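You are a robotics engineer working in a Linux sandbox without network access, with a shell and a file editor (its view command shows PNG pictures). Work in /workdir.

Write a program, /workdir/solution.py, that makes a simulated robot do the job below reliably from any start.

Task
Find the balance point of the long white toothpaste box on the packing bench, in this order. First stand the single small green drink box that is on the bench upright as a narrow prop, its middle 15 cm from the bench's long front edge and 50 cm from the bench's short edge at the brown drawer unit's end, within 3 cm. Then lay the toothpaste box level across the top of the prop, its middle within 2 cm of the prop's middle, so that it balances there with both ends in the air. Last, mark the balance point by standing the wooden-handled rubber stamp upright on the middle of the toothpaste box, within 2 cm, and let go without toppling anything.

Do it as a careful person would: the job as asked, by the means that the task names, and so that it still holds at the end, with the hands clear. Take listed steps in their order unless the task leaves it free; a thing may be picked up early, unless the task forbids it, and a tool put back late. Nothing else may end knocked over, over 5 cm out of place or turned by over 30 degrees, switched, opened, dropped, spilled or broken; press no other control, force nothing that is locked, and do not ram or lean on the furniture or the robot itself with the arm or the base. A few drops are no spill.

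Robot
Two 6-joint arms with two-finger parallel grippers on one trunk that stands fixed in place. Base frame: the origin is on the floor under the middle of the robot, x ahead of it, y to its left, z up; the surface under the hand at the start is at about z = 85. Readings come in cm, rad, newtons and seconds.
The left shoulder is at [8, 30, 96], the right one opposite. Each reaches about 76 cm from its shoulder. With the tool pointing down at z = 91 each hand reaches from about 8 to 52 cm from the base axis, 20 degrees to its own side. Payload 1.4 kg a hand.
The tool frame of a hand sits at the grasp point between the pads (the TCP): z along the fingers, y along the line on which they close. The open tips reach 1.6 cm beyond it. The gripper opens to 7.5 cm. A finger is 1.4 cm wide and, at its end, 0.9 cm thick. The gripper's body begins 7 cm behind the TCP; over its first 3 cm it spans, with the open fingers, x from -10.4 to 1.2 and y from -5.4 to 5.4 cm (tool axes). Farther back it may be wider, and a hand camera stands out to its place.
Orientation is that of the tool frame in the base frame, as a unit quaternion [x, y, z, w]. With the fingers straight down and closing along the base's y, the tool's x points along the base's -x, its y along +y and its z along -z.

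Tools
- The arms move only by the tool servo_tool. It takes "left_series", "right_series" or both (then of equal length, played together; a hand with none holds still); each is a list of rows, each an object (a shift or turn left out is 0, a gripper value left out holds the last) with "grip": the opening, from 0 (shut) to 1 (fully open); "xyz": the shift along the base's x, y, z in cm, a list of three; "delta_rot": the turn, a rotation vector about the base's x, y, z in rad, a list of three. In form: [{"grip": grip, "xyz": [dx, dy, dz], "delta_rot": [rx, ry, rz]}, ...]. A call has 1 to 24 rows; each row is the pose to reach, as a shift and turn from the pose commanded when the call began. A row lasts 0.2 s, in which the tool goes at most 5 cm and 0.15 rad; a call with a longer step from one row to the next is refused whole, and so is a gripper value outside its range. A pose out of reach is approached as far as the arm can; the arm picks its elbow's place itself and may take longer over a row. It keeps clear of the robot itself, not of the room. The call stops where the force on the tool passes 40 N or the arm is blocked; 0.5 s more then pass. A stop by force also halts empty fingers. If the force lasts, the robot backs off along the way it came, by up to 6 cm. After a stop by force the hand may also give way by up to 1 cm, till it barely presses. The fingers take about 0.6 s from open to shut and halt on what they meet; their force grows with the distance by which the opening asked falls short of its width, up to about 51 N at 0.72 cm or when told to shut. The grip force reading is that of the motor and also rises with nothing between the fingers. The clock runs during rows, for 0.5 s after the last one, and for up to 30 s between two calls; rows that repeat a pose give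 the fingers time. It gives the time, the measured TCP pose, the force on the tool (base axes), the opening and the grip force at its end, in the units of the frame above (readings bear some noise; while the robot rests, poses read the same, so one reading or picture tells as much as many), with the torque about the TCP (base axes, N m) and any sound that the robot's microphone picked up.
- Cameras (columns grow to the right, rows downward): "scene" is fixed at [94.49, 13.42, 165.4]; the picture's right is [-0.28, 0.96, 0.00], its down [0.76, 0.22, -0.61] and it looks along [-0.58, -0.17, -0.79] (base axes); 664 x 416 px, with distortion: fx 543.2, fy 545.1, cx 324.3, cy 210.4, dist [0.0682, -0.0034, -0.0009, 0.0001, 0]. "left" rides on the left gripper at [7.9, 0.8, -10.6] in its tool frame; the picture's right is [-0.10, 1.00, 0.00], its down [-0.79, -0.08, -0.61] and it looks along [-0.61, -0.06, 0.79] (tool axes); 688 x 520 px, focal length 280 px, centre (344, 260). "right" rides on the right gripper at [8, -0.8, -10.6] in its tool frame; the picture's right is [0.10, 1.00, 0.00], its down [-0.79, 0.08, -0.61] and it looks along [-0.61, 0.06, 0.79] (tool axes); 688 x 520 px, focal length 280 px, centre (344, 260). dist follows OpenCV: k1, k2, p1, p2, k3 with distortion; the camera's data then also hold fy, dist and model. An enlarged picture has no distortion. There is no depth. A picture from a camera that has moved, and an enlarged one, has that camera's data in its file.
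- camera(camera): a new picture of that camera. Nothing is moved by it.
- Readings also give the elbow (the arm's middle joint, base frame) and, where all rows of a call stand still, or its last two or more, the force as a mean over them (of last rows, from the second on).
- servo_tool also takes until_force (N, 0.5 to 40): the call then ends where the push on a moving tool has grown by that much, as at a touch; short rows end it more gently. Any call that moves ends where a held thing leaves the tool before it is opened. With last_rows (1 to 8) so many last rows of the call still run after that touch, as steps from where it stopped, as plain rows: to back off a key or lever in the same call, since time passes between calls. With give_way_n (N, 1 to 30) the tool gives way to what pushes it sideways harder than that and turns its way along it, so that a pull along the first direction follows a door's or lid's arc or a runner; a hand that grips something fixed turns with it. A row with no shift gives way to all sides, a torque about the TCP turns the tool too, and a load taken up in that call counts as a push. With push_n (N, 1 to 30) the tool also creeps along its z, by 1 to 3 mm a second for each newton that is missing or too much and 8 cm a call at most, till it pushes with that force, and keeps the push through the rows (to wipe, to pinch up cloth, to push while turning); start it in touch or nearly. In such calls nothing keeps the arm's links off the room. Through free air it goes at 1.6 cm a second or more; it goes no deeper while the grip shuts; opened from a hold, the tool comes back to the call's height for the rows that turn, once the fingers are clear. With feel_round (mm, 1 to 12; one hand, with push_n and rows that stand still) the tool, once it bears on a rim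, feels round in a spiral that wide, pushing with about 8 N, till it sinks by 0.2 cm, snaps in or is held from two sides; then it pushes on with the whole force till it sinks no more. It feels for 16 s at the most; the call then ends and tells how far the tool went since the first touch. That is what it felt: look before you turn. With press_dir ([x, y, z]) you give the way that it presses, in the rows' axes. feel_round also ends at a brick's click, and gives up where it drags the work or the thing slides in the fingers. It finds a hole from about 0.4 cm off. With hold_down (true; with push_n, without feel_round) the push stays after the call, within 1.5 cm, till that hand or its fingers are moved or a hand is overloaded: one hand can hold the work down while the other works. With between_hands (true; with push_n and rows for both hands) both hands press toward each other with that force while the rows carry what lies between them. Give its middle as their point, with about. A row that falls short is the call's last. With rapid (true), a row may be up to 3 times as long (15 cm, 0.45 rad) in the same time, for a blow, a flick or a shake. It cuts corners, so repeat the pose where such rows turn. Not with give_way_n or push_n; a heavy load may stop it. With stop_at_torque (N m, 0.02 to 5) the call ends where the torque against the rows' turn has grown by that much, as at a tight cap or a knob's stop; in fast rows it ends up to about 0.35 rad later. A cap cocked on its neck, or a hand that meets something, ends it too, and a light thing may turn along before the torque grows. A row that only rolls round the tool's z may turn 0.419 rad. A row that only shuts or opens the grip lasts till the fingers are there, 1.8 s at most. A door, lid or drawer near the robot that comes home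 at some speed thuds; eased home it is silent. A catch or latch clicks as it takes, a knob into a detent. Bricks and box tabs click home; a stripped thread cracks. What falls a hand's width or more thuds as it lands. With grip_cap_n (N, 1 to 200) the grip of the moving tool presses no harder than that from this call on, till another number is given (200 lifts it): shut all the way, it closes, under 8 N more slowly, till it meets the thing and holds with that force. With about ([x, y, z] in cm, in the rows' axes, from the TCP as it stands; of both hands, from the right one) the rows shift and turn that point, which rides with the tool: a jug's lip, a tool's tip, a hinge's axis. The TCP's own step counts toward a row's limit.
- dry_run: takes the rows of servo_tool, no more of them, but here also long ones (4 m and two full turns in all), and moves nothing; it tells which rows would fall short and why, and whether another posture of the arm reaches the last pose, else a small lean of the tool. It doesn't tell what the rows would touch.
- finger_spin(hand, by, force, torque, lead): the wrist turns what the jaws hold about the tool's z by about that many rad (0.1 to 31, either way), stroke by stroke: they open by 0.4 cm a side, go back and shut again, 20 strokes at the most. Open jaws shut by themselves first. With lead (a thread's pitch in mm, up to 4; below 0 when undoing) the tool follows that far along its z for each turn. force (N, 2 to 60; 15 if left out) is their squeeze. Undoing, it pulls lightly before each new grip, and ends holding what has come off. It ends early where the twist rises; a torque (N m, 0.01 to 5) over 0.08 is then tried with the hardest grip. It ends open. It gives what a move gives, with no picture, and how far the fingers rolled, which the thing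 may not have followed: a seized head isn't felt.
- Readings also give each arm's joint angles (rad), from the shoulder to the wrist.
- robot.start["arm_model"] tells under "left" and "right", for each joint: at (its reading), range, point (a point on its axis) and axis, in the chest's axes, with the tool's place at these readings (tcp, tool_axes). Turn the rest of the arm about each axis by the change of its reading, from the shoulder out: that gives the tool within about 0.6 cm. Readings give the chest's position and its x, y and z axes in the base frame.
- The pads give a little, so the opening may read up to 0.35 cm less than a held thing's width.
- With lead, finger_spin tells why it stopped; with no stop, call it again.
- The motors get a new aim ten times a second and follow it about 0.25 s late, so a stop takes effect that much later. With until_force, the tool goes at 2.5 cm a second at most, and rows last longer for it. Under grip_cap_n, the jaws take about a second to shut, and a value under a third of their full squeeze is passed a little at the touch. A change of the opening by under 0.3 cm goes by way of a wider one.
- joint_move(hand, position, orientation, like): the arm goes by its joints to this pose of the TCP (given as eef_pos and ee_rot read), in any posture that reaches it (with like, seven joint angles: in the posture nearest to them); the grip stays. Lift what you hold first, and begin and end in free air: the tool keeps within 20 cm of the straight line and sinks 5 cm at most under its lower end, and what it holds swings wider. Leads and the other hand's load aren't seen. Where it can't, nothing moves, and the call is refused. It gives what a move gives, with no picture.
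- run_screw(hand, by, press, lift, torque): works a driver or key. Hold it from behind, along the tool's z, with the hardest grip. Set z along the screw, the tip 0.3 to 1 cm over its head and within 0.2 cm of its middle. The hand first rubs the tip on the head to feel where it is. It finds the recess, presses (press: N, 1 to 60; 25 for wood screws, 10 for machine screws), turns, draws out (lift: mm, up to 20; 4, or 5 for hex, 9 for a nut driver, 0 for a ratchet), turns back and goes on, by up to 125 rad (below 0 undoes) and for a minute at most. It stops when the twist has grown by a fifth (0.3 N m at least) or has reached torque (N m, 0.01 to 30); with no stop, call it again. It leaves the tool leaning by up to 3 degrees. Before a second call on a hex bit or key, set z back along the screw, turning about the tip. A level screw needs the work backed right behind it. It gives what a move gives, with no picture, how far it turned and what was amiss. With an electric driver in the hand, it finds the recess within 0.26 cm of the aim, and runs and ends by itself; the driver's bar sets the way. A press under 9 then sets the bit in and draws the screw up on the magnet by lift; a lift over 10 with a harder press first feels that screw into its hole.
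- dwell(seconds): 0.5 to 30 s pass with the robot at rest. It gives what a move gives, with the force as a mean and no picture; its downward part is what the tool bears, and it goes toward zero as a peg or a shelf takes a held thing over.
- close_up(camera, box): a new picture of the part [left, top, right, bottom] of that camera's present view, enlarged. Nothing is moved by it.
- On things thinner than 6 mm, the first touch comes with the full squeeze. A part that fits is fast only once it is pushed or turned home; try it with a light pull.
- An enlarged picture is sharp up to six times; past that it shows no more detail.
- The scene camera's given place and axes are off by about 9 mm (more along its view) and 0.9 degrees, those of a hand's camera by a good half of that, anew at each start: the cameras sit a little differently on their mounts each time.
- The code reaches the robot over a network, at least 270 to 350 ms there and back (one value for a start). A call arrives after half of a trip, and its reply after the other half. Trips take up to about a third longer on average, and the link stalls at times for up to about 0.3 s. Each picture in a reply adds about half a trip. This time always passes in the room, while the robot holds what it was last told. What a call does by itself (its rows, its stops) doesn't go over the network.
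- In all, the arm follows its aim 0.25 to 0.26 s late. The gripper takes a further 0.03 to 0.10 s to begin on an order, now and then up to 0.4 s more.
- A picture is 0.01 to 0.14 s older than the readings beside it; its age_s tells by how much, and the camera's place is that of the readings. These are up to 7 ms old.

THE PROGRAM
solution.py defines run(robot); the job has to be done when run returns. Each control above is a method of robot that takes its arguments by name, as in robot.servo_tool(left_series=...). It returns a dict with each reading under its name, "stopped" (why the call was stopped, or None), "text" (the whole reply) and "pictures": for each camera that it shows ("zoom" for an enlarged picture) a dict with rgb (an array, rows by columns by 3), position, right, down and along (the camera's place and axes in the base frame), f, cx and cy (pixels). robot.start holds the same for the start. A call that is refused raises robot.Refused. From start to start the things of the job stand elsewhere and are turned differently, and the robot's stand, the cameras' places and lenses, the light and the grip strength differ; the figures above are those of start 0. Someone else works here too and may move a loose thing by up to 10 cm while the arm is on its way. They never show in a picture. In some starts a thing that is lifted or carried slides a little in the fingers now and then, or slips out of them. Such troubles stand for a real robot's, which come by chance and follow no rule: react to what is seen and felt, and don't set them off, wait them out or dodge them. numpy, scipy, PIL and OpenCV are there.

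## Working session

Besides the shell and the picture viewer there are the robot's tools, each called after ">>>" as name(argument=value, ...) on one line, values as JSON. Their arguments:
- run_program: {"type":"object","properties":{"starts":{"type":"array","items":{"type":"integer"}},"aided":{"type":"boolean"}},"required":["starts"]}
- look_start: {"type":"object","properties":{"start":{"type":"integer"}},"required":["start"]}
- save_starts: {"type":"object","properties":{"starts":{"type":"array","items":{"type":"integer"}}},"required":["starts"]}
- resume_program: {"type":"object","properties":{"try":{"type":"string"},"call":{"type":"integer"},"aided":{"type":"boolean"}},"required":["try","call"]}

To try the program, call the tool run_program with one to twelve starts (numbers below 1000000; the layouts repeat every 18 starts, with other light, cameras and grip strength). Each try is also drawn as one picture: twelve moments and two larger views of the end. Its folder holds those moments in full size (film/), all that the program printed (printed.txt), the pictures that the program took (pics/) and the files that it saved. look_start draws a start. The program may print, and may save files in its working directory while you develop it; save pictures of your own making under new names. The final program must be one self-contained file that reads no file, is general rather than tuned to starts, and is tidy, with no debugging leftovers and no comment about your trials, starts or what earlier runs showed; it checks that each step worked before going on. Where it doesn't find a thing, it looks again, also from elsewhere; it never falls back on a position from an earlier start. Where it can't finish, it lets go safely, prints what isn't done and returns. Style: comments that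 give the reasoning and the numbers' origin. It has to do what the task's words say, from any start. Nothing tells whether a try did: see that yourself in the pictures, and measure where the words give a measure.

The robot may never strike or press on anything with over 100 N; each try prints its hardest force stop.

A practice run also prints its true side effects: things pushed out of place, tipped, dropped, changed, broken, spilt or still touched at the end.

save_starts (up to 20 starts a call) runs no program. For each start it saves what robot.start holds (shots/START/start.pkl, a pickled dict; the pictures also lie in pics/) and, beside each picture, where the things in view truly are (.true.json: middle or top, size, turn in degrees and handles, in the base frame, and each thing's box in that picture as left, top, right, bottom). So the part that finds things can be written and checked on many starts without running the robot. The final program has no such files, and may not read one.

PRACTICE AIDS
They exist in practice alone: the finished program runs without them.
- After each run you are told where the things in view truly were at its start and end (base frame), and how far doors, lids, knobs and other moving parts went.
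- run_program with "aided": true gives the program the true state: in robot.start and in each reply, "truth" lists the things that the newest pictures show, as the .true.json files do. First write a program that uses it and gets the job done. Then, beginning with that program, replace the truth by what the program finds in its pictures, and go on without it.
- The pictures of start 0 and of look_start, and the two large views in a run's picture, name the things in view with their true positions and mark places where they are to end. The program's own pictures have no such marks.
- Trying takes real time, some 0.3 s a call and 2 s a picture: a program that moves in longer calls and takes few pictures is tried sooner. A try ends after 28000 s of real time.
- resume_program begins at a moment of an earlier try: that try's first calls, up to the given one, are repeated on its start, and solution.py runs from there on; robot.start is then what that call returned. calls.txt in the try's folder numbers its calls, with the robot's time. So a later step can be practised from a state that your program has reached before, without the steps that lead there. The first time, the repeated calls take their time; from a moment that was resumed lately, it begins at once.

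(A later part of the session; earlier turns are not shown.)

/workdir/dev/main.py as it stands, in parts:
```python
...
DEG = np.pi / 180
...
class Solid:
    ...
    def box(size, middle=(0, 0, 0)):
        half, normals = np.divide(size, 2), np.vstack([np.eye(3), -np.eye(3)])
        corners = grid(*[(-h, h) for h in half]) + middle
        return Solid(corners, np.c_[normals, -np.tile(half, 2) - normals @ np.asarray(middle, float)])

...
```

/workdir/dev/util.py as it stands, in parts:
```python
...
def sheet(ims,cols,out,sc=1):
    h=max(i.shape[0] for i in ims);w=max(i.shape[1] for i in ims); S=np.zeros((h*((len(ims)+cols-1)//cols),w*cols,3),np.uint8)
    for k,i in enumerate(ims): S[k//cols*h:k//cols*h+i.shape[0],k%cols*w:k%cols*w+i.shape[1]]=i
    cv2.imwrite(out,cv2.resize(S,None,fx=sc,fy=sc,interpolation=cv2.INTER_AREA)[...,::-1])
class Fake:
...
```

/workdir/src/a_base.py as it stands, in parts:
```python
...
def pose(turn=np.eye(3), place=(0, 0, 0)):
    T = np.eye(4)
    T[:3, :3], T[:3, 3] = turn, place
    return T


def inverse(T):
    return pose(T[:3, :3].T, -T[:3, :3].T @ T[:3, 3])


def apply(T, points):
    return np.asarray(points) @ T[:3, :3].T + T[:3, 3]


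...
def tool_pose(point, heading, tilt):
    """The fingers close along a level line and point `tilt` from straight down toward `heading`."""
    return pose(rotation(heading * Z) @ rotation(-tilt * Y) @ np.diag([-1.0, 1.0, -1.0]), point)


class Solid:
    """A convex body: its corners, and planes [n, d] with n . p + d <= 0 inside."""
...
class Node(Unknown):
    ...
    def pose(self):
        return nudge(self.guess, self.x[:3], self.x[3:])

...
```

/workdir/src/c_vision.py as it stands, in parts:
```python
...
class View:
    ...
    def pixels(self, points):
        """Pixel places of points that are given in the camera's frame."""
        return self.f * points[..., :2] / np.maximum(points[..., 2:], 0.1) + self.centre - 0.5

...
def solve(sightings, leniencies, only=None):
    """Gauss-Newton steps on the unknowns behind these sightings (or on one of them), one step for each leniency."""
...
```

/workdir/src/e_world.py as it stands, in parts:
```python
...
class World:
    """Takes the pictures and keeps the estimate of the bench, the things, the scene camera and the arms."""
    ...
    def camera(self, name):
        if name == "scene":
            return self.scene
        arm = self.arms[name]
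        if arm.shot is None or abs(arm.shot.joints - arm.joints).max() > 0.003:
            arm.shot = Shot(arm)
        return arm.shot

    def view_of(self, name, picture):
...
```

```bash
cd /workdir && cat src/c_vision.py src/d_arm.py
```

```text
# ---------------------------------------------------------------------------- fitting to pictures

def read(image, pixels):
    return cv2.remap(image, np.atleast_2d(pixels[..., 0]).astype(np.float32),
                     np.atleast_2d(pixels[..., 1]).astype(np.float32), cv2.INTER_LINEAR,
                     borderMode=cv2.BORDER_REPLICATE).reshape(pixels.shape[:-1] + image.shape[2:])


def given_pose(picture):
    axes = np.c_[picture["right"], picture["down"], picture["along"]]
    return pose(rotation(rotvec(axes)), picture["position"])


class View:
    """One picture, free of distortion. `camera` is the estimate of its pose; `robot` the solids that may hide things."""
    COARSE = 4      # pixels to a cell of the depth map of what hides things

    def __init__(self, picture, camera, robot):
        self.rgb, self.f, self.centre = picture["rgb"], picture["f"], np.array([picture["cx"], picture["cy"]], float)
        if picture.get("dist") is not None:
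            ideal = np.array([[self.f, 0, self.centre[0]], [0, self.f, self.centre[1]], [0, 0, 1]])
            real = ideal.copy()
            real[1, 1] = picture.get("fy", self.f)
            self.rgb = cv2.undistort(self.rgb, real, np.array(picture["dist"], float), None, ideal)
        self.camera, self.robot, self.size = camera, robot, np.array(self.rgb.shape[1::-1])
        log = np.log(cv2.GaussianBlur(self.rgb.astype(np.float32), (0, 0), 0.9) + 6)
        self.colour = np.dstack([log.mean(2), log[..., 0] - log[..., 1], log[..., 2] - log[..., 1]])
        # Shadows change brightness alone, so a change of chroma counts for more as an edge.
        self.contrast = self.colour * np.float32([1, 2.5, 2.5])
        self.grey, self.cache = np.zeros(3, np.float32), {}

    def pixels(self, points):
        """Pixel places of points that are given in the camera's frame."""
        return self.f * points[..., :2] / np.maximum(points[..., 2:], 0.1) + self.centre - 0.5

    def rays(self, pixels):
        return np.concatenate([(pixels + 0.5 - self.centre) / self.f, np.ones(pixels.shape[:-1] + (1,))], -1)

    def cover(self, solids):
        """A coarse map of the depth at which the robot or these solids end the view, with a margin round them."""
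        cells = (np.dstack(np.meshgrid(*[np.arange(-(-n // self.COARSE)) for n in self.size])) + 0.5) * self.COARSE
        rays, depth = self.rays(cells - 0.5), np.full(cells.shape[:2], 1e6, np.float32)
        to_camera = inverse(self.camera.pose())
        for solid in self.robot + solids:
            solid = solid.at(to_camera)
            if solid.corners[:, 2].max() > 0:
                corners = np.clip(self.pixels(solid.corners), 0, self.size) / self.COARSE
                (left, top), (right, bottom) = corners.min(0).astype(int), np.ceil(corners.max(0)).astype(int)
                part = np.s_[top:bottom, left:right]
                depth[part] = np.minimum(depth[part], solid.entry(np.zeros(3), rays[part]))
        return cv2.erode(depth, np.ones((3, 3)))

    def sees(self, points, cover):
        """Which points (camera's frame) lie within the picture and in front of the cover."""
        pixels = self.pixels(points)
        within = (pixels > 3).all(-1) & (pixels < self.size - 4).all(-1) & (points[..., 2] > 1.5)
        cells = (pixels * within[..., None] / self.COARSE).astype(int)
        return within & (points[..., 2] < cover[cells[..., 1], cells[..., 0]] + 0.4)

    def normals(self, points, along):
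        tangent = unit(self.pixels(points + 0.02 * along) - self.pixels(points))
        return tangent[..., ::-1] * [-1, 1]

    def likeness(self, kind, reach=0):
        """For each pixel, how surely the kind's colour lies within `reach` pixels of it."""
        if (kind, reach) not in self.cache:
            image = kind.likeness(self.colour - self.grey).astype(np.float32)
            self.cache[kind, reach] = cv2.dilate(image, np.ones((2 * reach + 1,) * 2))
        return self.cache[kind, reach]

    def edges(self, shrink):
        """For 12 directions of the normal, how surely such an edge lies within about two pixels of the shrunk picture."""
        if shrink not in self.cache:
            small = cv2.resize(self.contrast, None, fx=1 / shrink, fy=1 / shrink, interpolation=cv2.INTER_AREA)
            dx, dy = (cv2.Sobel(small, cv2.CV_32F, *order) / 8 for order in ((1, 0), (0, 1)))
            xx, xy, yy = (dx * dx).sum(2), (dx * dy).sum(2), (dy * dy).sum(2)
            maps = []
            for angle in np.arange(12) * np.pi / 12:
                c, s = np.cos(angle), np.sin(angle)
                across = np.sqrt(abs(c * c * xx + 2 * c * s * xy + s * s * yy))
                strength = np.maximum(across - 2 * np.sqrt(abs(xx + yy - across ** 2)), 0).astype(np.float32)
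                maps.append(cv2.GaussianBlur(cv2.dilate(strength / (strength + 0.03), np.ones((3, 3))), (0, 0), 1))
            self.cache[shrink] = np.array(maps)
        return self.cache[shrink]


def marks_in(view, kind, T):
    """The marks of a thing at pose T, in the camera's frame; and that pose in the camera's frame."""
    relative = inverse(view.camera.pose()) @ T
    marks, turn = kind.marks(inverse(relative)[:3, 3]), relative[:3, :3].T
    return Marks(apply(relative, marks.points), marks.along @ turn, marks.outward @ turn,
                 apply(relative, marks.inside), apply(relative, marks.outside)), relative


def colour_match(view, kind, cover, inside, outside, doubt=0):
    """Mean likeness inside less that outside. `doubt` more points count as misses, to the harm of hidden poses."""
    depth = np.median(inside[..., 2]) if inside.size else 1
    reach = int(np.clip(kind.colour_reach * view.f / max(depth, 1), 0, 12) + 0.5)
    means = []
    for points, image in ((inside, view.likeness(kind, reach)), (outside, view.likeness(kind))):
        seen = view.sees(points, cover)
        values = read(image, view.pixels(points)) if points.size else seen
        means.append((values * seen).sum(-1) / (seen.sum(-1) + doubt + 1e-6))
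    return means[0] - means[1]


def rate(view, kind, marks, cover, moved, shrink):
    """Rough scores of many poses at once; `moved` takes n points to their (poses x n) places."""
    points, maps = moved(marks.points), view.edges(shrink)
    normals = view.normals(marks.points, marks.along)
    direction = np.round(np.arctan2(normals[:, 1], normals[:, 0]) / np.pi * 12).astype(int) % 12
    seen = view.sees(points, cover)
    cells = ((view.pixels(points) + 0.5) * seen[..., None] / shrink).astype(int)
    cells = np.minimum(cells, np.array(maps.shape[:0:-1]) - 1)
    edge = (maps[direction, cells[..., 1], cells[..., 0]] * seen).sum(1) / (seen.sum(1) + 0.25 * seen.shape[1] + 1)
    return edge + colour_match(view, kind, cover, moved(marks.inside), moved(marks.outside), 0.25 * len(marks.inside))


class Sighting:
    """A kind's outline at a node's pose, matched to the nearest edges within `window` cm in one view."""

    def __init__(self, view, kind, node, cover, window):
        self.view, self.kind, self.node = view, kind, node
        marks, relative = marks_in(view, kind, node.pose())
        seen = view.sees(marks.points, cover)
        self.share, self.score = seen.mean() if len(seen) else 0.0, 0.0
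        self.usable = seen.sum() >= 12
        if not self.usable:
            return
        points, outward = marks.points[seen], marks.outward[seen]
        pixels, normals = view.pixels(points), view.normals(points, marks.along[seen])
        per_cm = view.f / points[:, 2]
        # Across each edge point, the step in colour over 1.4 mm (three pixels at least), averaged along the edge.
        offsets = np.outer(window * per_cm + 1.5, np.linspace(-1, 1, 33))
        places = pixels[:, None] + offsets[..., None] * normals[:, None]
        half = (np.maximum(1.5, 0.07 * per_cm)[:, None] * normals)[:, None]
        step = np.mean([read(view.contrast, places + half + k * half[..., ::-1] * [-1, 1])
                        - read(view.contrast, places - half + k * half[..., ::-1] * [-1, 1]) for k in (-1.5, 0, 1.5)], 0)
        step = np.linalg.norm(step, axis=2)
        peak = np.zeros(step.shape, bool)
        peak[:, 1:-1] = (step[:, 1:-1] >= step[:, 2:]) & (step[:, 1:-1] >= step[:, :-2])
        strength = peak * step / (step + 0.07)      # a step of 7 % is about the faintest that stands out of the grain
        # Where the thing's colour should end, an edge counts fully only if it does; that passes over shadows and print.
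        side = np.sign(np.sum((view.pixels(points + 0.02 * outward) - pixels) * normals, 1))[:, None]
        fall = side * (read(view.likeness(kind), places - 1.3 * half) - read(view.likeness(kind), places + 1.3 * half))
        strength *= np.where(side == 0, 1, 0.5 + 0.5 * np.clip(2.5 * fall, -0.5, 1))
        strength *= np.exp(-np.linspace(-1, 1, 33) ** 2)
        best = np.arange(len(points)), strength.argmax(1)
        self.points, self.found, self.normals = apply(inverse(relative), points), places[best], normals
        # An edge is good to 0.7 pixels and 0.6 mm; neighbours err alike, so all count as about 16 independent points.
        self.noise = np.hypot(0.7, 0.06 * per_cm)
        self.weight = strength[best] ** 2 * min(1, 16 / len(points)) / self.noise ** 2
        self.edge = strength[best].mean()
        self.colour = colour_match(view, kind, cover, marks.inside, marks.outside) if len(marks.inside) else self.edge
        self.score = np.sqrt(self.edge * max(self.colour, 0))

    @property
    def good(self):
        return self.score > 0.5 and self.share > 0.3

    def equations(self, leniency):
        """Normal equations for a small motion of the thing (shift, turn about the origin), outliers weighted down."""
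        camera, world = self.view.camera.pose(), apply(self.node.pose(), self.points)
        points = apply(inverse(camera), world)
        miss = np.sum((self.found - self.view.pixels(points)) * self.normals, 1)
        gradient = np.c_[self.normals, -np.sum(self.normals * points[:, :2], 1) / points[:, 2]]
        gradient = gradient * self.view.f / points[:, 2:] @ camera[:3, :3].T
        jacobian = np.hstack([gradient, np.cross(world, gradient)])
        weighted = jacobian.T * self.weight / (1 + (miss / (leniency * self.noise)) ** 2)
        return weighted @ jacobian, weighted @ miss


def solve(sightings, leniencies, only=None):
    """Gauss-Newton steps on the unknowns behind these sightings (or on one of them), one step for each leniency."""
    for leniency in leniencies:
        motions = [s.node.motions() + ([] if only else [(u, -M) for u, M in s.view.camera.motions()]) for s in sightings]
        unknowns = list(dict.fromkeys(u for pairs in motions for u, _ in pairs))
        first = {u: 6 * k for k, u in enumerate(unknowns)}
        sigma, now = np.concatenate([u.sigma for u in unknowns]), np.concatenate([u.x for u in unknowns])
        H, b = np.diag(sigma ** -2), -now / sigma ** 2
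        for sighting, pairs in zip(sightings, motions):
            columns = np.concatenate([first[u] + np.arange(6) for u, _ in pairs])
            M = np.hstack([M for _, M in pairs])
            H6, b6 = sighting.equations(leniency)
            H[np.ix_(columns, columns)] += M.T @ H6 @ M
            b[columns] += M.T @ b6
        for u, change in zip(unknowns, np.linalg.solve(H, b).reshape(-1, 6)):
            u.x = u.x + change


def refine(view, kind, T, sigma, cover):
    """Pull an outline from pose T onto the picture's edges, in ever narrower windows."""
    node = Node(T, sigma)
    for window in (0.7, 0.55, 0.4, 0.3, 0.2):
        sighting = Sighting(view, kind, node, cover, window)
        if not sighting.usable:
            return sighting
        solve([sighting], (12 * window, 6 * window), only=node)
    return Sighting(view, kind, node, cover, 0.15)


def search(view, kind, poses, shifts, sigma, cover, tries=3):
    """Rate each of the poses at each of the shifts, refine the best few, and give the best sighting."""
    in_camera = shifts @ view.camera.pose()[:3, :3]
    depth = max((inverse(view.camera.pose()) @ poses[0])[2, 3], 8)
    shrink = max(1.0, round(0.17 * view.f / depth * 2) / 2)     # about 1.7 mm a pixel, to suit shifts 4 to 5 mm apart
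    rated = []
    for T in poses:
        scores = rate(view, kind, marks_in(view, kind, T)[0], cover, lambda p: p + in_camera[:, None], shrink)
        rated.append((scores.max(), nudge(T, shifts[scores.argmax()])))
    rated.sort(key=lambda pair: -pair[0])
    return max((refine(view, kind, T, sigma, cover) for _, T in rated[:tries]), key=lambda s: s.score * s.share ** 0.25)


# ------------------------------------------------------------------------------------- the arms

class Arm:
    """Kinematics, shape and state of one arm. Joint vectors are as the motors read them."""
    # N cm per rad, fitted to how far the joints give under a held load.
    STIFFNESS = np.array([8000, 8000, 8000, 1000, 1000, 1000])
    FINGER = [(0.7, 0, 1.6), (0.7, 0.3, 1.6), (0.2, 0, 1.6), (-1, 0, 0.9), (-1, 0.3, 0.9), (1, 2.05, -5.3),
              (-6.5, 0, -7), (-6.5, 2, -7), (1.2, 0, -7), (1.2, 2, -7)]     # round OpenFingers.TRACE, up to the body
    LINK = 9.0      # the links and wrist motors are no thicker than this

    def __init__(self, start, hand):
        model, chest = start["arm_model"][hand], np.array(start["chest position"])
        self.hand, self.side = hand, 1 if hand == "left" else -1
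        self.real = [k for k, axis in enumerate(model["axis"]) if np.any(axis)]    # one entry is a placeholder
        self.zero, self.limits = np.array(model["at"])[self.real], np.array(model["range"])[self.real]
        self.points, self.axes = np.array(model["point"])[self.real] + chest, unit(np.array(model["axis"])[self.real])
        self.tool = pose(rotation(rotvec(np.array(model["tool_axes"]).T)), model["tcp"] + chest)
        # The readings are off by 2 to 6 degrees in all, most of it in the wrist.
        self.offsets = Unknown(np.array([0.8, 1.8, 1.8, 2.5, 2, 2.5]) * DEG)
        self.shot, self.held, self.grasp = None, None, None     # the latest Shot; the held Thing; its pose in the tool
        self.read(start)
        self.command = self.joints.copy()
        self.given_mount = inverse(self.chain(self.joints)[0]) @ given_pose(start["pictures"][hand])
        self.mount = self.given_mount
        self.fingers = [Solid(np.array(self.FINGER) * [1, side, 1]) for side in (-1, 1)]
        # The gripper's body as described, its motor, and the camera with its stalk as the pictures show them.
        self.parts = [Solid.box((11.6, 11.6, 3.5), (-4.6, 0, -8.75)), Solid.box((7, 7, 10), (-4.4, 0, -15.5)),
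                      Solid.box((11.4, 3, 4.4), (4.7, self.mount[1, 3], -11.9))]
        self.finger_skins = [finger.skin() for finger in self.fingers]
        self.part_skin = np.vstack([part.skin(2.0) for part in self.parts])

    def read(self, reply):
        self.joints = np.array(reply[self.hand + "_joint angles"])[self.real]
        self.opening = reply[self.hand + "_gripper_width"]

    def chain(self, angles):
        """The tool's pose, and a point on and the direction of each joint's axis."""
        R, t, points, axes = np.eye(3), np.zeros(3), [], []
        for point, axis, angle in zip(self.points, self.axes, angles - self.zero):
            points.append(R @ point + t)
            axes.append(R @ axis)
            R = R @ rotation(axis * angle)
            t = points[-1] - R @ point
        return pose(R, t) @ self.tool, np.array(points), np.array(axes)

    def pose(self, joints=None):
        """Where the tool truly is at these joint readings (or the present ones), as well as is known."""
        T = self.chain((self.joints if joints is None else joints) + self.offsets.x)[0]
        return nudge(T, self.shot.x[:3], self.shot.x[3:]) if self.shot else T

    def solve(self, T, seed=None, margin=0.12):
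        """Joint readings that bring the tool to T, `margin` within their ranges; None if there are none."""
        if self.shot:
            T = nudge(T, -self.shot.x[:3], -self.shot.x[3:])
        low, high = self.limits[:, 0] + margin, self.limits[:, 1] - margin
        low[2] += 3 * margin    # a nearly straight elbow cannot lift, and a command past the reach is cut short
        joints = (self.zero if seed is None else seed).copy()
        for _ in range(25):
            now, points, axes = self.chain(joints + self.offsets.x)
            error = np.r_[(T[:3, 3] - now[:3, 3]) / 20, rotvec(T[:3, :3] @ now[:3, :3].T)]
            if np.linalg.norm(error) < 5e-4:
                return joints
            J = np.vstack([np.cross(axes, now[:3, 3] - points).T / 20, axes.T])
            change = np.linalg.solve(J.T @ J + 1e-3 * np.eye(6), J.T @ error)
            joints = np.clip(joints + change * min(1, 0.6 / abs(change).max()), low, high)
        return None

    def droop(self, joints, weight):
        """What to add to a command so that the soft joints carry this weight (N) at the fingers."""
        T, points, axes = self.chain(joints)
        return weight * np.cross(axes, T[:3, 3] - points)[:, 2] / self.STIFFNESS

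    def bearing(self, point):
        return np.arctan2(*(point - self.points[0])[1::-1])

    def solids(self, for_own_camera=False):
        T, points = self.pose(), self.chain(self.joints + self.offsets.x)[1]
        hand = [f.at(pose(place=side * self.opening / 2 * Y)) for f, side in zip(self.fingers, (-1, 1))]
        hand = [solid.at(T) for solid in hand + self.parts[:2 if for_own_camera else 3]]
        return hand if for_own_camera else hand + [Solid.bar(a, b, self.LINK) for a, b in zip(points[1:], points[2:])]

    def skin(self, joints, opening):
        """The tool's pose, points on the fingers, points on the rest of the hand, and points along the links' middles."""
        T, points = self.pose(joints), self.chain(joints + self.offsets.x)[1]
        fingers = np.vstack([skin + side * opening / 2 * Y for skin, side in zip(self.finger_skins, (-1, 1))])
        links = np.vstack([np.linspace(a, b, 6) for a, b in zip(points[2:], points[3:])])
        return T, apply(T, fingers), apply(T, self.part_skin), links


class Shot(Unknown):
    """The pose of a hand's camera at one stop of the arm. Its own unknown is what the joint offsets leave over."""

    def __init__(self, arm):
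        # Measured against fitted camera poses: about 2 mm and 0.3 degrees, and twice that under a load.
        super().__init__(np.array(spread(0.2, 0.2, 0.3, 0.3)) * (2 if arm.held else 1))
        self.arm, self.joints, self.mount = arm, arm.joints.copy(), arm.mount

    def pose(self):
        return nudge(self.arm.chain(self.joints + self.arm.offsets.x)[0], self.x[:3], self.x[3:]) @ self.mount

    def motions(self):
        T, points, axes = self.arm.chain(self.joints + self.arm.offsets.x)
        return [(self, twists_about(T[:3, 3])), (self.arm.offsets, np.vstack([np.cross(points, axes).T, axes.T]))]
```

```bash
cd /workdir && cat src/e_world.py dev/util.py dev/t_scene.py dev/build.sh
```

```text
# --------------------------------------------------------------------------------- what is where

class Thing:
    """A thing on the bench. Its node is None while its place is unknown, and is renewed whenever it may have moved."""

    def __init__(self, kind):
        self.kind, self.node = kind, None

    def pose(self):
        return self.node.pose()

    def solids(self):
        return [solid.at(self.pose()) for solid in self.kind.solids]

    def top(self):
        return self.pose()[2, 3] + self.kind.drop(-self.pose())


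def settled(kind, T, floor):
    """The pose nearest to T in which the kind rests on a level surface at height `floor`."""
    ups = [sign * turn[2] for turn in kind.rests() for sign in ([1, 1, 1], [-1, -1, 1])]
    up = T[:3, :3] @ max(ups, key=lambda up: up @ T[2, :3])
    level = nudge(T, turn=unit(np.cross(up, Z)) * np.arccos(min(1, up[2])))
    level[2, 3] = floor + kind.drop(level)
    return level


class World:
    """Takes the pictures and keeps the estimate of the bench, the things, the scene camera and the arms."""
    # How far one view's fit may leave the pose tried: enough for the camera's remaining error.
    SLACK = spread(1.5, 0.4, 1.5, 15)

    def __init__(self, robot):
        self.robot, start = robot, robot.start
        self.arms = {hand: Arm(start, hand) for hand in HANDS}
        # The scene camera is stated to be off by about 9 mm and 0.9 degrees.
        self.scene = Node(given_pose(start["pictures"]["scene"]), spread(0.8, 0.8, 0.7, 0.7))
        self.lenses = start["pictures"]
        self.drink, self.paste, self.stamp = Thing(DRINK), Thing(PASTE), Thing(STAMP)
        self.things = [self.drink, self.paste, self.stamp]
        self.corner, self.edges = None, []      # the bench's corner, and those of its edges that have been found
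        self.sightings, self.greys = [], {}

    # ---- pictures

    def resting(self):
        held = [arm.held for arm in self.arms.values()]
        return [thing for thing in self.things if thing.node and thing not in held]

    def solids(self, but=()):
        """The resting and held things."""
        solids = [solid for thing in self.resting() if thing not in but for solid in thing.solids()]
        return solids + [solid.at(arm.pose() @ arm.grasp) for arm in self.arms.values()
                         if arm.held and arm.held not in but for solid in arm.held.kind.solids]

    def camera(self, name):
        if name == "scene":
            return self.scene
        arm = self.arms[name]
        if arm.shot is None or abs(arm.shot.joints - arm.joints).max() > 0.003:
            arm.shot = Shot(arm)
        return arm.shot

    def view_of(self, name, picture):
        view = View(picture, self.camera(name), [s for a in self.arms.values() for s in a.solids(a.hand == name)])
        # Grey is the bench's median colour; where little of the bench shows, that camera's last grey is kept.
        bench = apply(inverse(view.camera.pose()), grid(np.arange(38, 60), np.arange(-35, 42), [BENCH_Z]))
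        bench = bench[view.sees(bench, view.cover(self.solids()))]
        if len(bench) > 60:
            self.greys[name] = np.median(read(view.colour, view.pixels(bench)), 0)
        view.grey = self.greys.get(name, np.median(view.colour, (0, 1)))
        return view

    def look(self, name, points=None):
        """A new picture, enlarged round the points if they are small in it."""
        lens = self.lenses[name]
        size = np.array(lens["rgb"].shape[1::-1])
        if points is not None:
            points = apply(inverse(self.camera(name).pose()), points)
            pixels = lens["f"] * points[:, :2] / np.maximum(points[:, 2:], 1) + [lens["cx"], lens["cy"]]
            margin = 4 * lens["f"] / max(points[:, 2].mean(), 1)
            # Finer than 0.5 mm a pixel is of no use: the edges themselves are rounder than that.
            share = max(((np.ptp(pixels, axis=0) + 2 * margin) / size).max(), margin / 80)
            if share < 0.75:
                low = np.clip((pixels.min(0) + pixels.max(0) - share * size) / 2, 0, (1 - share) * size)
                box = [int(v) for v in (*low, *(low + share * size))]
                return self.view_of(name, self.robot.close_up(camera=name, box=box)["pictures"]["zoom"])
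        return self.view_of(name, self.robot.camera(camera=name)["pictures"][name])

    def add(self, sightings):
        """Take sightings, given with the nodes they belong to, into the estimate."""
        for sighting, node in sightings:
            sighting.node = node
            self.sightings.append(sighting)
        if sightings:
            solve(self.sightings, (100, 20, 6, 3, 2))

    # ---- the cameras

    def fit_mount(self, arm, picture):
        """Find how the camera sits on the hand from where it sees its own open fingers."""
        view = View(picture, Node(arm.given_mount, np.ones(6)), [])
        view.grey = np.percentile(view.colour[:view.size[1] * 2 // 3], 60, axis=(0, 1))
        # The mount is stated to be off by about 5 mm and 0.5 degrees.
        sighting = search(view, FINGERS, [pose()], grid(*[span(1.6, 0.2)] * 3), spread(0.5, 0.5, 0.4, 0.4), view.cover([]))
        if sighting.good:
            arm.mount, arm.shot = inverse(sighting.node.pose()) @ arm.given_mount, None
        return sighting.good

    def calibrate(self, view):
        """Match a hand's view to the known things though its camera may be turned by up to 9 degrees."""
        turns = grid(span(9, 0.75), span(9, 0.75), span(8, 2)) * DEG
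        turns = np.array([rotation(turn) for turn in turns])
        covers = {thing: view.cover(self.solids(but=[thing])) for thing in self.resting()}
        scores = sum(rate(view, thing.kind, marks_in(view, thing.kind, thing.pose())[0], view.cover([]),
                          lambda points: points @ turns, 3.0) for thing in covers)
        camera = view.camera.pose()
        seeming = camera @ pose(turns[np.argmax(scores)].T) @ inverse(camera)
        shifts = grid(span(1.5, 0.5), span(1.5, 0.5), span(2, 2)) @ camera[:3, :3].T
        found = []
        for thing in covers:
            cover = view.cover([solid.at(seeming) for solid in self.solids(but=[thing])])
            sighting = search(view, thing.kind, [seeming @ thing.pose()], shifts, spread(1.5, 1.5, 2, 2), cover)
            if sighting.good:
                found.append((sighting, thing.node))
        if len(found) >= 2:     # one thing alone may be a false match, and fixes the camera poorly
            self.add(found)
            self.sightings = [s for s in self.sightings if s.view is not view]
            self.landmarks([view])
        return len(found) >= 2

    def landmarks(self, views, but=()):
        """Add sightings of whatever shows where it is expected; they pin down the cameras."""
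        found = []
        for view in views:
            for thing in self.resting():
                if thing not in but:
                    cover = view.cover(self.solids(but=[thing]))
                    sighting = refine(view, thing.kind, thing.pose(), spread(0.6, 0.6, 1, 1), cover)
                    if sighting.good and sighting.share > 0.5 and np.linalg.norm(sighting.node.x[:3]) < 1:
                        found.append((sighting, thing.node))
        self.add(found)

    # ---- the bench

    def find_edge(self, view, edge):
        """Sweep a line outward over the bench's plane and stop at the first long, straight step in colour."""
        if edge is FRONT_EDGE:      # the robot stands within reach of it, and nearly square to it
            lines = [[pose(rotation(yaw * Z), (x, 0, BENCH_Z)) @ pose(place=45 * Y) for yaw in span(6, 0.75) * DEG]
                     for x in np.arange(46, 20, -0.25)]
        else:
            lines = [[self.corner.pose() @ pose(place=(y - self.corner.pose()[1, 3]) * Y)] for y in np.arange(35, 80, 0.2)]
        relative = inverse(view.camera.pose()) @ np.array(lines)
        points = np.einsum("abij,nj->abni", relative[..., :3, :3], edge.marks(None).points) + relative[..., None, :3, 3]
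        flat, along = points.reshape(-1, *points.shape[2:]), (relative[..., :3, :3] @ edge.along).reshape(-1, 1, 3)
        cover, pixels, normals = view.cover(self.solids()), view.pixels(flat), view.normals(flat, along)
        # A step shows both near the line and farther from it; a joint between floor tiles or a soft shadow does not.
        near, far = [np.linalg.norm(read(view.contrast, pixels + k * normals) - read(view.contrast, pixels - k * normals),
                                    axis=-1) for k in (1.5, 5)]
        step, seen = np.clip(2 * near - 0.5 * far, 0, far), view.sees(flat, cover)
        scores = ((seen * step / (step + 0.07)).sum(1) / (seen.sum(1) + 8)).reshape(points.shape[:2])
        best = scores.max(1)
        if best.max() < 0.3:
            return False
        first = np.argmax(best > max(0.3, 0.7 * best.max()))
        first += best[first:first + 6].argmax()
        line = lines[first][scores[first].argmax()]
        sighting = refine(view, edge, line, spread(1, 0.01, 0.01, 1), cover)
        if not sighting.usable:
            return False
        if edge is FRONT_EDGE:
            self.corner = Node(line, spread(50, 0.02, 0.02, 10))
        else:
            self.corner.x[:2] += line[:2, 3] - self.corner.pose()[:2, 3]
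            for other in self.sightings:    # the front edge's points stay where they were seen
                if other.kind is FRONT_EDGE:
                    other.points = other.points - (line[1, 3] - self.corner.guess[1, 3]) * Y * (edge not in self.edges)
        self.edges.append(edge)
        self.add([(sighting, self.corner)])
        return True

    def prop_place(self):
        return self.corner.pose() @ pose(place=(FROM_FRONT, -FROM_END, 0))

    # ---- the things

    def candidates(self, view, thing):
        """Sightings of a thing anywhere on the bench, best first: each patch of its colour is tried in each way of resting."""
        kind, camera = thing.kind, view.camera.pose()
        cover = view.cover(self.solids(but=[thing]))
        per_cm = view.f / np.linalg.norm(camera[:3, 3] - [50, 0, BENCH_Z])
        patches = cv2.morphologyEx((view.likeness(kind) > 0.5).astype(np.uint8), cv2.MORPH_CLOSE,
                                   np.ones((int((0.3 + 8 * kind.colour_reach) * per_cm) + 1,) * 2))
        _, _, stats, middles = cv2.connectedComponentsWithStats(patches)
        found = []
        for area, middle in sorted(zip(stats[1:, 4], middles[1:]), key=lambda pair: -pair[0]):
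            ray = camera[:3, :3] @ view.rays(middle)
            for turn in kind.rests()[:1 if kind is PINK else None]:
                depth = (BENCH_Z + kind.drop(turn) - camera[2, 3]) / ray[2]
                place = camera[:3, 3] + depth * ray
                # Within the arms' reach, and at least 3 square cm of colour.
                if depth > 0 and 25 < place[0] < 78 and abs(place[1]) < 55 and area * (depth / view.f) ** 2 > 3:
                    period = kind.period if turn[2, 2] > 0.9 or kind is not STAMP else 2 * np.pi
                    poses = [pose(rotation(yaw * Z) @ turn, place) for yaw in np.arange(0, period, kind.yaw_step)]
                    found.append(search(view, kind, poses, grid(span(3.5, 0.5), span(3.5, 0.5), [0]), self.SLACK, cover))
        return sorted(found, key=lambda s: -s.score * s.share ** 0.25)

    def find(self, thing, view, name):
        """Search a whole view for a thing, and make sure of it in an enlarged one."""
        thing.node = None
        for rough in self.candidates(view, thing)[:3]:
            T = settled(thing.kind, rough.node.pose(), BENCH_Z)
            if rough.score > 0.3 and distance(T[None, :3, 3], self.solids())[0] > 0:
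                close = view if thing.kind is PINK else self.look(name, apply(T, thing.kind.skin))
                if self.relocate(thing, [close], T, BENCH_Z):
                    return True
        return False

    def find_goods(self, view, name):
        """The pink boxes stand next to the things of the job: they are to be kept clear of, and are good landmarks."""
        while self.find(thing := Thing(PINK), view, name):
            self.things.append(thing)

    def relocate(self, thing, views, T, floor, reach=1.5):
        """Measure a resting thing anew within `reach` of pose T. Tells whether it is there."""
        poses = [nudge(T, turn=k * thing.kind.yaw_step * Z) for k in span(2 * reach, 1)]
        shifts = grid(span(reach, 0.4), span(reach, 0.4), [0])
        found = [search(view, thing.kind, poses, shifts, self.SLACK, view.cover(self.solids(but=[thing])), 2)
                 for view in views]
        found = sorted((s for s in found if s.good), key=lambda s: -s.score * s.share)
        if found:
            best = found[0].node.pose()
            firm = floor == BENCH_Z     # what lies on another thing shares that thing's errors
            thing.node = Node(settled(thing.kind, best, floor), spread(3, 0.04, 0.3, 20) if firm else spread(3, 0.15, 1.5, 20))
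            self.add([(s, thing.node) for s in found if aside(s.node.pose(), best) < 1.2])
        return bool(found)

    def relocate_held(self, arm, own, others):
        """Measure how the held thing sits in the fingers: it may have slid between the pads or turned about them."""
        thing, tool = arm.held, arm.pose()
        cover = own.cover(self.solids(but=[thing]))
        poses = [tool @ pose(rotation(angle * Y)) @ arm.grasp for angle in span(28, 4) * DEG]
        shifts = grid(span(2.4, 0.4), [0], span(2.4, 0.4)) @ tool[:3, :3].T
        found = [search(own, thing.kind, poses, shifts, spread(0.6, 0.6, 4, 6), cover),
                 refine(own, thing.kind, tool @ arm.grasp, spread(0.6, 0.6, 4, 6), cover)]
        found = [max(found, key=lambda s: s.score)]
        T = found[0].node.pose() if found[0].good else tool @ arm.grasp
        for view in others:
            cover = view.cover(self.solids(but=[thing]))
            found.append(search(view, thing.kind, [T], grid(*[span(0.8, 0.4)] * 3), spread(0.6, 0.6, 3, 5), cover))
        found = [s for s in found if s.good]
        if found:
            thing.node = Node(T, spread(1, 1, 5, 8))
            self.add([(s, thing.node) for s in found])
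            arm.grasp = inverse(arm.pose()) @ thing.pose()
        return bool(found)

import sys,pickle,json,time,glob
sys.path.insert(0,'/workdir/dev')
import main as M
from main import *
np.set_printoptions(precision=2,suppress=True,linewidth=220)
def tpose(t): return pose(rotation(t['yaw']*DEG*Z),t['centre'])
KEY={'drink box':'barley','toothpaste box':'tooth','stamp':'rubber','pink box':'pink'}
def truth_of(truth,kind,near=None):
    c=[t for t in truth if t['name'].startswith(KEY[kind.name]) and 'centre' in t]
    if not c: return None
    return min(c,key=lambda t:np.linalg.norm(np.array(t['centre'])-near)) if near is not None else c[0]
def err(T,t):
    e=T[:3,3]-t['centre']; y=(np.degrees(np.arctan2(T[1,0],T[0,0]))-t['yaw']+90)%180-90 if 'yaw' in t else np.nan
    return np.r_[e,y,lean(T)/DEG]
def overlay(view,sights,scale=1,label=''):
    im=cv2.resize(view.rgb,None,fx=scale,fy=scale).copy()
    for s in sights:
        if not s.usable: continue
        P=apply(inverse(view.camera.pose())@s.node.pose(),s.points); uv=view.pixels(P)
        for p in uv: cv2.circle(im,tuple(int(round((v+.5)*scale-.5)) for v in p),1,(0,255,255) if s.good else (255,0,0),-1)
        p=uv.min(0)*scale; cv2.putText(im,'%.2f e%.2f c%.2f s%.2f'%(s.score,s.edge,s.colour,s.share),(int(p[0]),max(24,int(p[1])-3)),0,.4,(255,255,0))
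    cv2.putText(im,label,(3,12),0,.45,(255,255,255))
    return im
def sheet(ims,cols,out,sc=1):
    h=max(i.shape[0] for i in ims);w=max(i.shape[1] for i in ims); S=np.zeros((h*((len(ims)+cols-1)//cols),w*cols,3),np.uint8)
    for k,i in enumerate(ims): S[k//cols*h:k//cols*h+i.shape[0],k%cols*w:k%cols*w+i.shape[1]]=i
    cv2.imwrite(out,cv2.resize(S,None,fx=sc,fy=sc,interpolation=cv2.INTER_AREA)[...,::-1])
class Fake:
    def __init__(s,start): s.start=start
from util import *
ims=[]
for s in [int(a) for a in sys.argv[1:]]:
    st=pickle.load(open(f'shots/{s}/start.pkl','rb')); th=json.load(open(f'shots/{s}/pics/000_scene.true.json'))['things']
    t0=time.time(); w=World(Fake(st)); out=f'{s:3d} '
    out+=' '.join('ok' if w.fit_mount(a,st['pictures'][h]) else 'MOUNT!' for h,a in w.arms.items())
    v=w.view_of('scene',st['pictures']['scene']); w.look=lambda *a: v
    ok=w.find_edge(v,FRONT_EDGE); out+=' front %.1f %.1f'%(w.corner.pose()[0,3],np.degrees(rotvec(w.corner.pose()[:3,:3])[2])) if ok else ' NOFRONT'
    for t in w.things[:3]:
        if w.find(t,v,'scene'):
            e=err(t.pose(),truth_of(th,t.kind)); sg=w.sightings[-1]; out+=' | %4.1f %4.1f y%3.0f t%2.0f s%.2f'%(e[0],e[1],e[3],e[4],sg.score)
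        else: out+=' | MISS %s %s'%(t.kind.name,[round(float(c.score),2) for c in w.candidates(v,t)[:2]])
    w.find_goods(v,'scene')
    out+=' | pink '+' '.join('%.1f'%np.linalg.norm(err(t.pose(),truth_of(th,PINK,t.pose()[:3,3]))[:2]) for t in w.things[3:])
    if ok and w.find_edge(v,END_EDGE): out+=' end %.1f'%w.corner.pose()[1,3]
    print(out,'%.1fs'%(time.time()-t0),flush=True); ims.append(overlay(v,w.sightings,1,str(s)))
sheet(ims[:9],3,f'view/s{sys.argv[1]}.png')
#!/bin/bash
# build.sh clean | dev [tailfile]
cd /workdir
cat src/[a-z]_*.py > dev/main.py
if [ "$1" = clean ]; then cp dev/main.py solution.py; elif [ "$1" = dev ]; then cat dev/main.py ${2:-dev/tail.py} > solution.py; fi
```

View /workdir/view/s0.png

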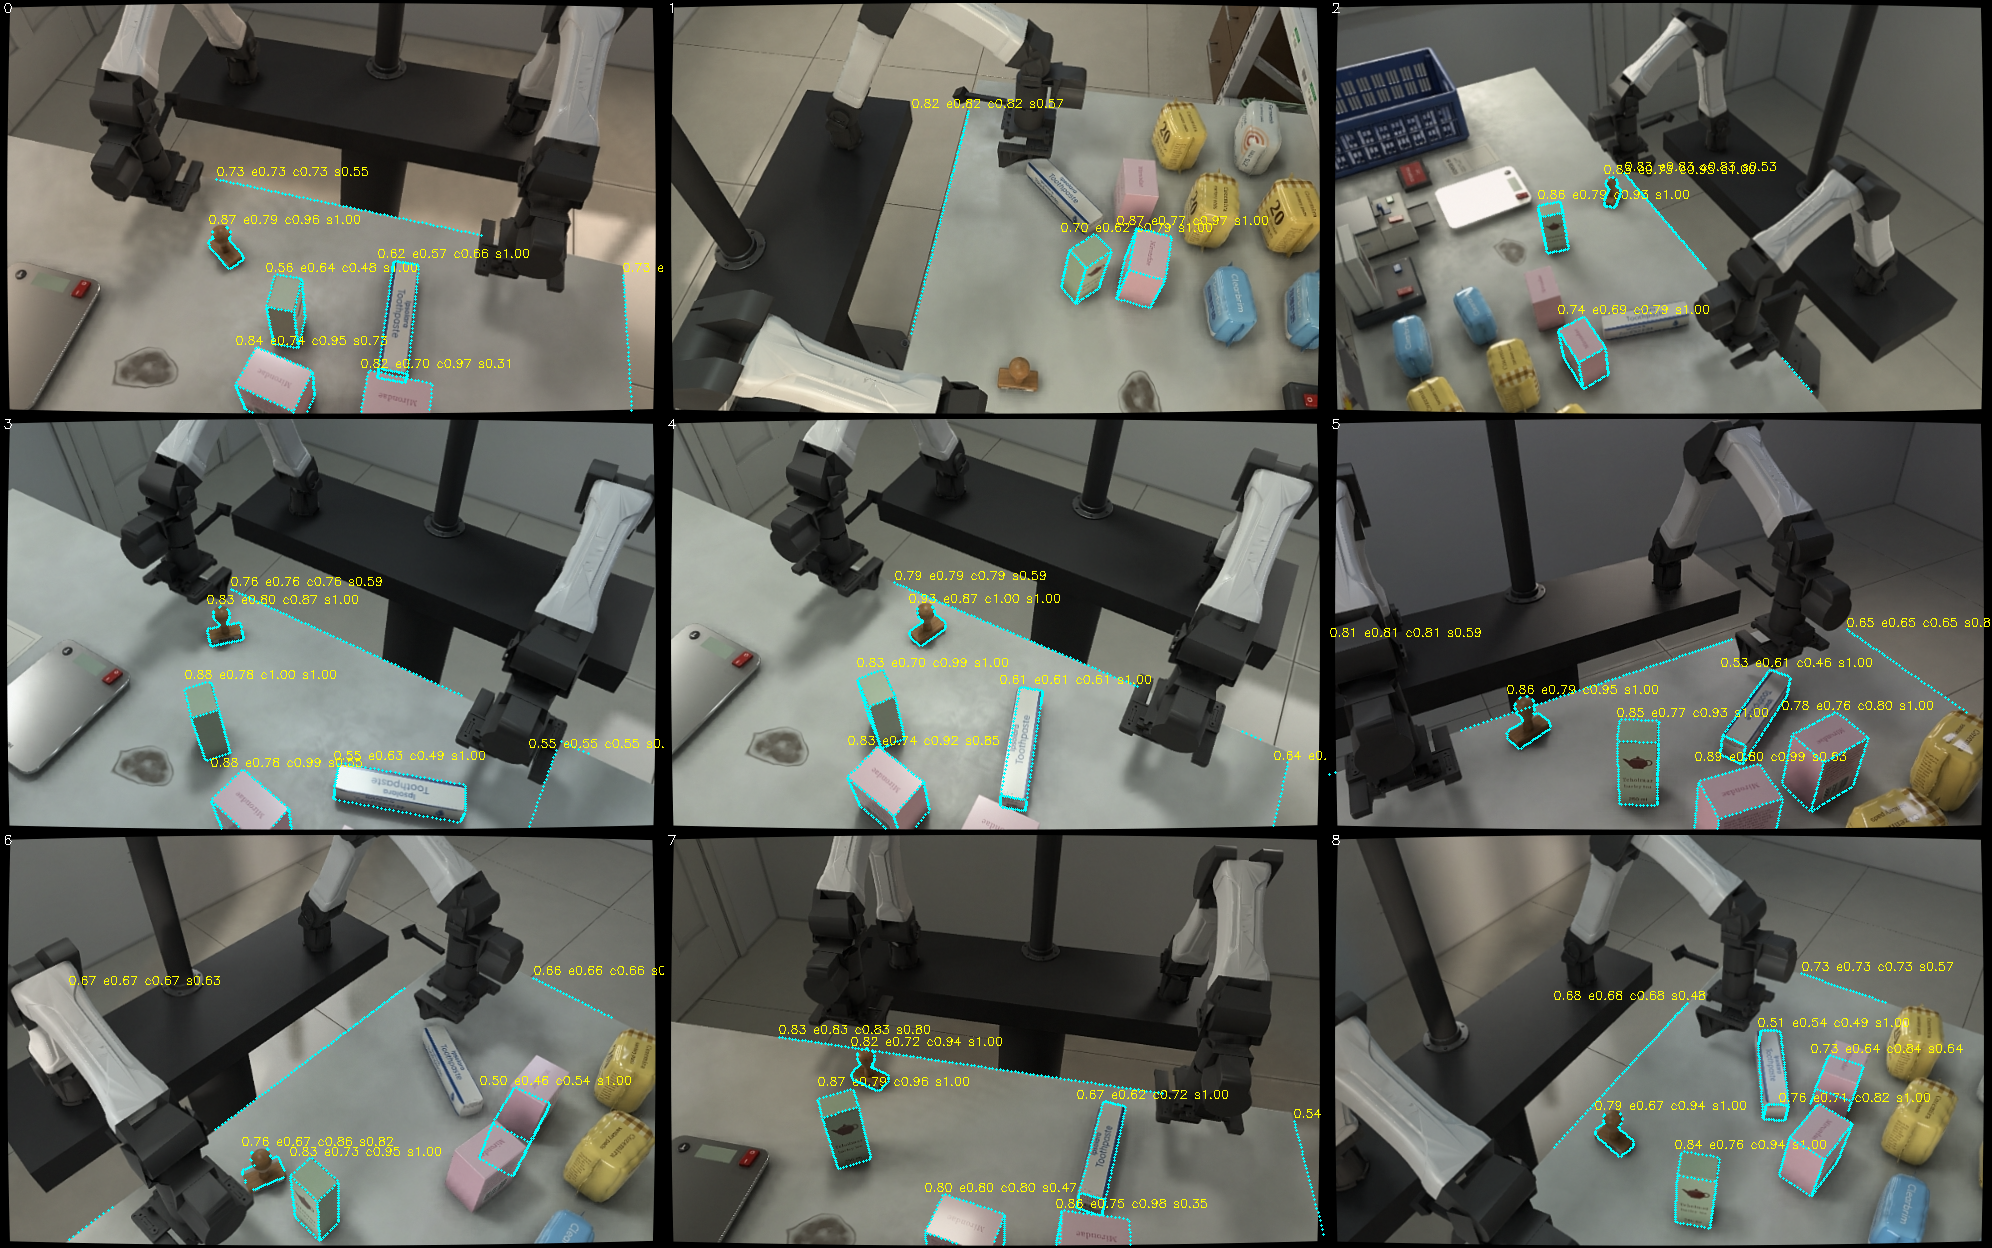

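```bash
cd /workdir && df -h . | tail -1 && free -g | head -2 && ls runs/007_start1 runs/007_start1/pics | head -20 && cat > dev/t_home.py <<'E'
from util import *
st=pickle.load(open('shots/1/start.pkl','rb')); w=World(Fake(st)); a=w.arms['right']
print(a.limits.T, a.zero); print(a.points)
for p in [(30,-36,110),(34,-36,110),(38,-34,110),(38,-38,108),(42,-34,110)]:
  for h in (20,35,50):
    o=''
    for t in (25,35,45,55):
        q=a.solve(tool_pose(p,h*DEG,t*DEG))
        o+=' | '+('%-36s'%'-' if q is None else '%-36s'%str(q))
    print(p,h,o)
ims=[]
for s in (1,2,3,6):
    st=pickle.load(open(f'shots/{s}/start.pkl','rb')); w=World(Fake(st)); v=w.view_of('scene',st['pictures']['scene']); im=v.rgb.copy()
    im=np.clip(im*1.8,0,255).astype(np.uint8)
    for so in (Solid.box((24,76,6),(3,0,86)),):
        P=v.pixels(apply(inverse(v.camera.pose()),so.corners))
        for i in range(8):
            for j in range(i):
                if bin(i^j).count('1')==1: cv2.line(im,tuple(P[i].astype(int)),tuple(P[j].astype(int)),(0,255,255),1)
    ims.append(im)
sheet(ims,2,'view/chest.png')
E
export OMP_NUM_THREADS=1 OPENBLAS_NUM_THREADS=1; python3 dev/t_home.py; grep -rh "dry" runs/00*/printed.txt | head -5
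```

```text
/dev/vda        252G  1.9G   80G   3% /
               total        used        free      shared  buff/cache   available
Mem:               3           0           3           0           0           3
runs/007_start1:
calls.txt
film
film.png
fit.pkl
log.pkl
pics
printed.txt
solution.py

runs/007_start1/pics:
000_left.json
000_left.png
000_right.json
000_right.png
000_scene.json
000_scene.png
006_scene.json
006_scene.png
008_left.json
[[-2.58 -1.54  0.03 -1.54  0.03 -2.06]
 [ 3.02  2.06  3.05  1.54  3.11  2.06]] [-0.01  0.47  1.63  1.06  1.56 -0.  ]
[[  6.01 -30.    91.9 ]
 [  8.01 -30.01  95.99]
 [ 19.94 -30.07 119.54]
 [ 44.14 -30.19 112.41]
 [ 48.   -30.22 104.96]
 [ 44.01 -30.17 101.48]]
(30, -36, 110) 20  | -                                    | [-0.41 -0.3   1.63  1.33  1.16 -0.66] | [-0.51 -0.41  1.78  1.2   1.   -0.69] | [-0.63 -0.52  1.92  1.06  0.83 -0.7 ]
(30, -36, 110) 35  | -                                    | -                                    | [-0.57 -0.28  1.67  1.4   0.86 -1.05] | [-0.69 -0.34  1.78  1.34  0.66 -1.13]
(30, -36, 110) 50  | -                                    | -                                    | -                                    | -                                   
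(34, -36, 110) 20  | -                                    | [-0.34 -0.17  1.55  1.27  1.2  -0.6 ] | [-0.42 -0.3   1.72  1.1   1.05 -0.6 ] | [-0.51 -0.42  1.89  0.92  0.9  -0.59]
(34, -36, 110) 35  | -                                    | [-0.39 -0.09  1.46  1.41  1.07 -0.9 ] | [-0.48 -0.18  1.6   1.29  0.89 -0.94] | [-0.58 -0.26  1.74  1.17  0.71 -0.96]
(34, -36, 110) 50  | -                                    | -                                    | -                                    | -                                   
(38, -34, 110) 20  | -                                    | [-0.22 -0.07  1.46  1.21  1.25 -0.49] | [-0.28 -0.21  1.66  1.01  1.14 -0.48] | [-0.35 -0.34  1.86  0.79  1.02 -0.45]
(38, -34, 110) 35  | -                                    | [-0.27  0.01  1.37  1.34  1.11 -0.78] | [-0.35 -0.11  1.55  1.17  0.95 -0.79] | [-0.42 -0.21  1.72  0.99  0.79 -0.77]
(38, -34, 110) 50  | -                                    | -                                    | -                                    | [-0.47 -0.02  1.52  1.33  0.65 -1.18]
(38, -38, 108) 20  | [-0.3   0.1   1.32  1.37  1.31 -0.6 ] | [-0.36 -0.04  1.51  1.18  1.19 -0.62] | [-0.43 -0.16  1.7   0.99  1.05 -0.61] | [-0.5  -0.28  1.88  0.78  0.91 -0.58]
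(38, -38, 108) 35  | -                                    | [-0.4   0.04  1.41  1.33  1.06 -0.92] | [-0.48 -0.05  1.57  1.19  0.89 -0.94] | [-0.56 -0.12  1.72  1.04  0.72 -0.94]
(38, -38, 108) 50  | -                                    | -                                    | -                                    | -                                   
(42, -34, 110) 20  | -                                    | [-0.2   0.08  1.31  1.21  1.27 -0.46] | [-0.24 -0.07  1.55  0.97  1.16 -0.45] | [-0.3  -0.2   1.77  0.73  1.06 -0.41]
(42, -34, 110) 35  | -                                    | [-0.23  0.15  1.21  1.34  1.13 -0.74] | [-0.3   0.03  1.43  1.14  0.98 -0.74] | [-0.37 -0.08  1.63  0.92  0.82 -0.71]
(42, -34, 110) 50  | -                                    | -                                    | [-0.34  0.17  1.24  1.39  0.85 -1.08] | [-0.41  0.1   1.4   1.26  0.67 -1.09]
```

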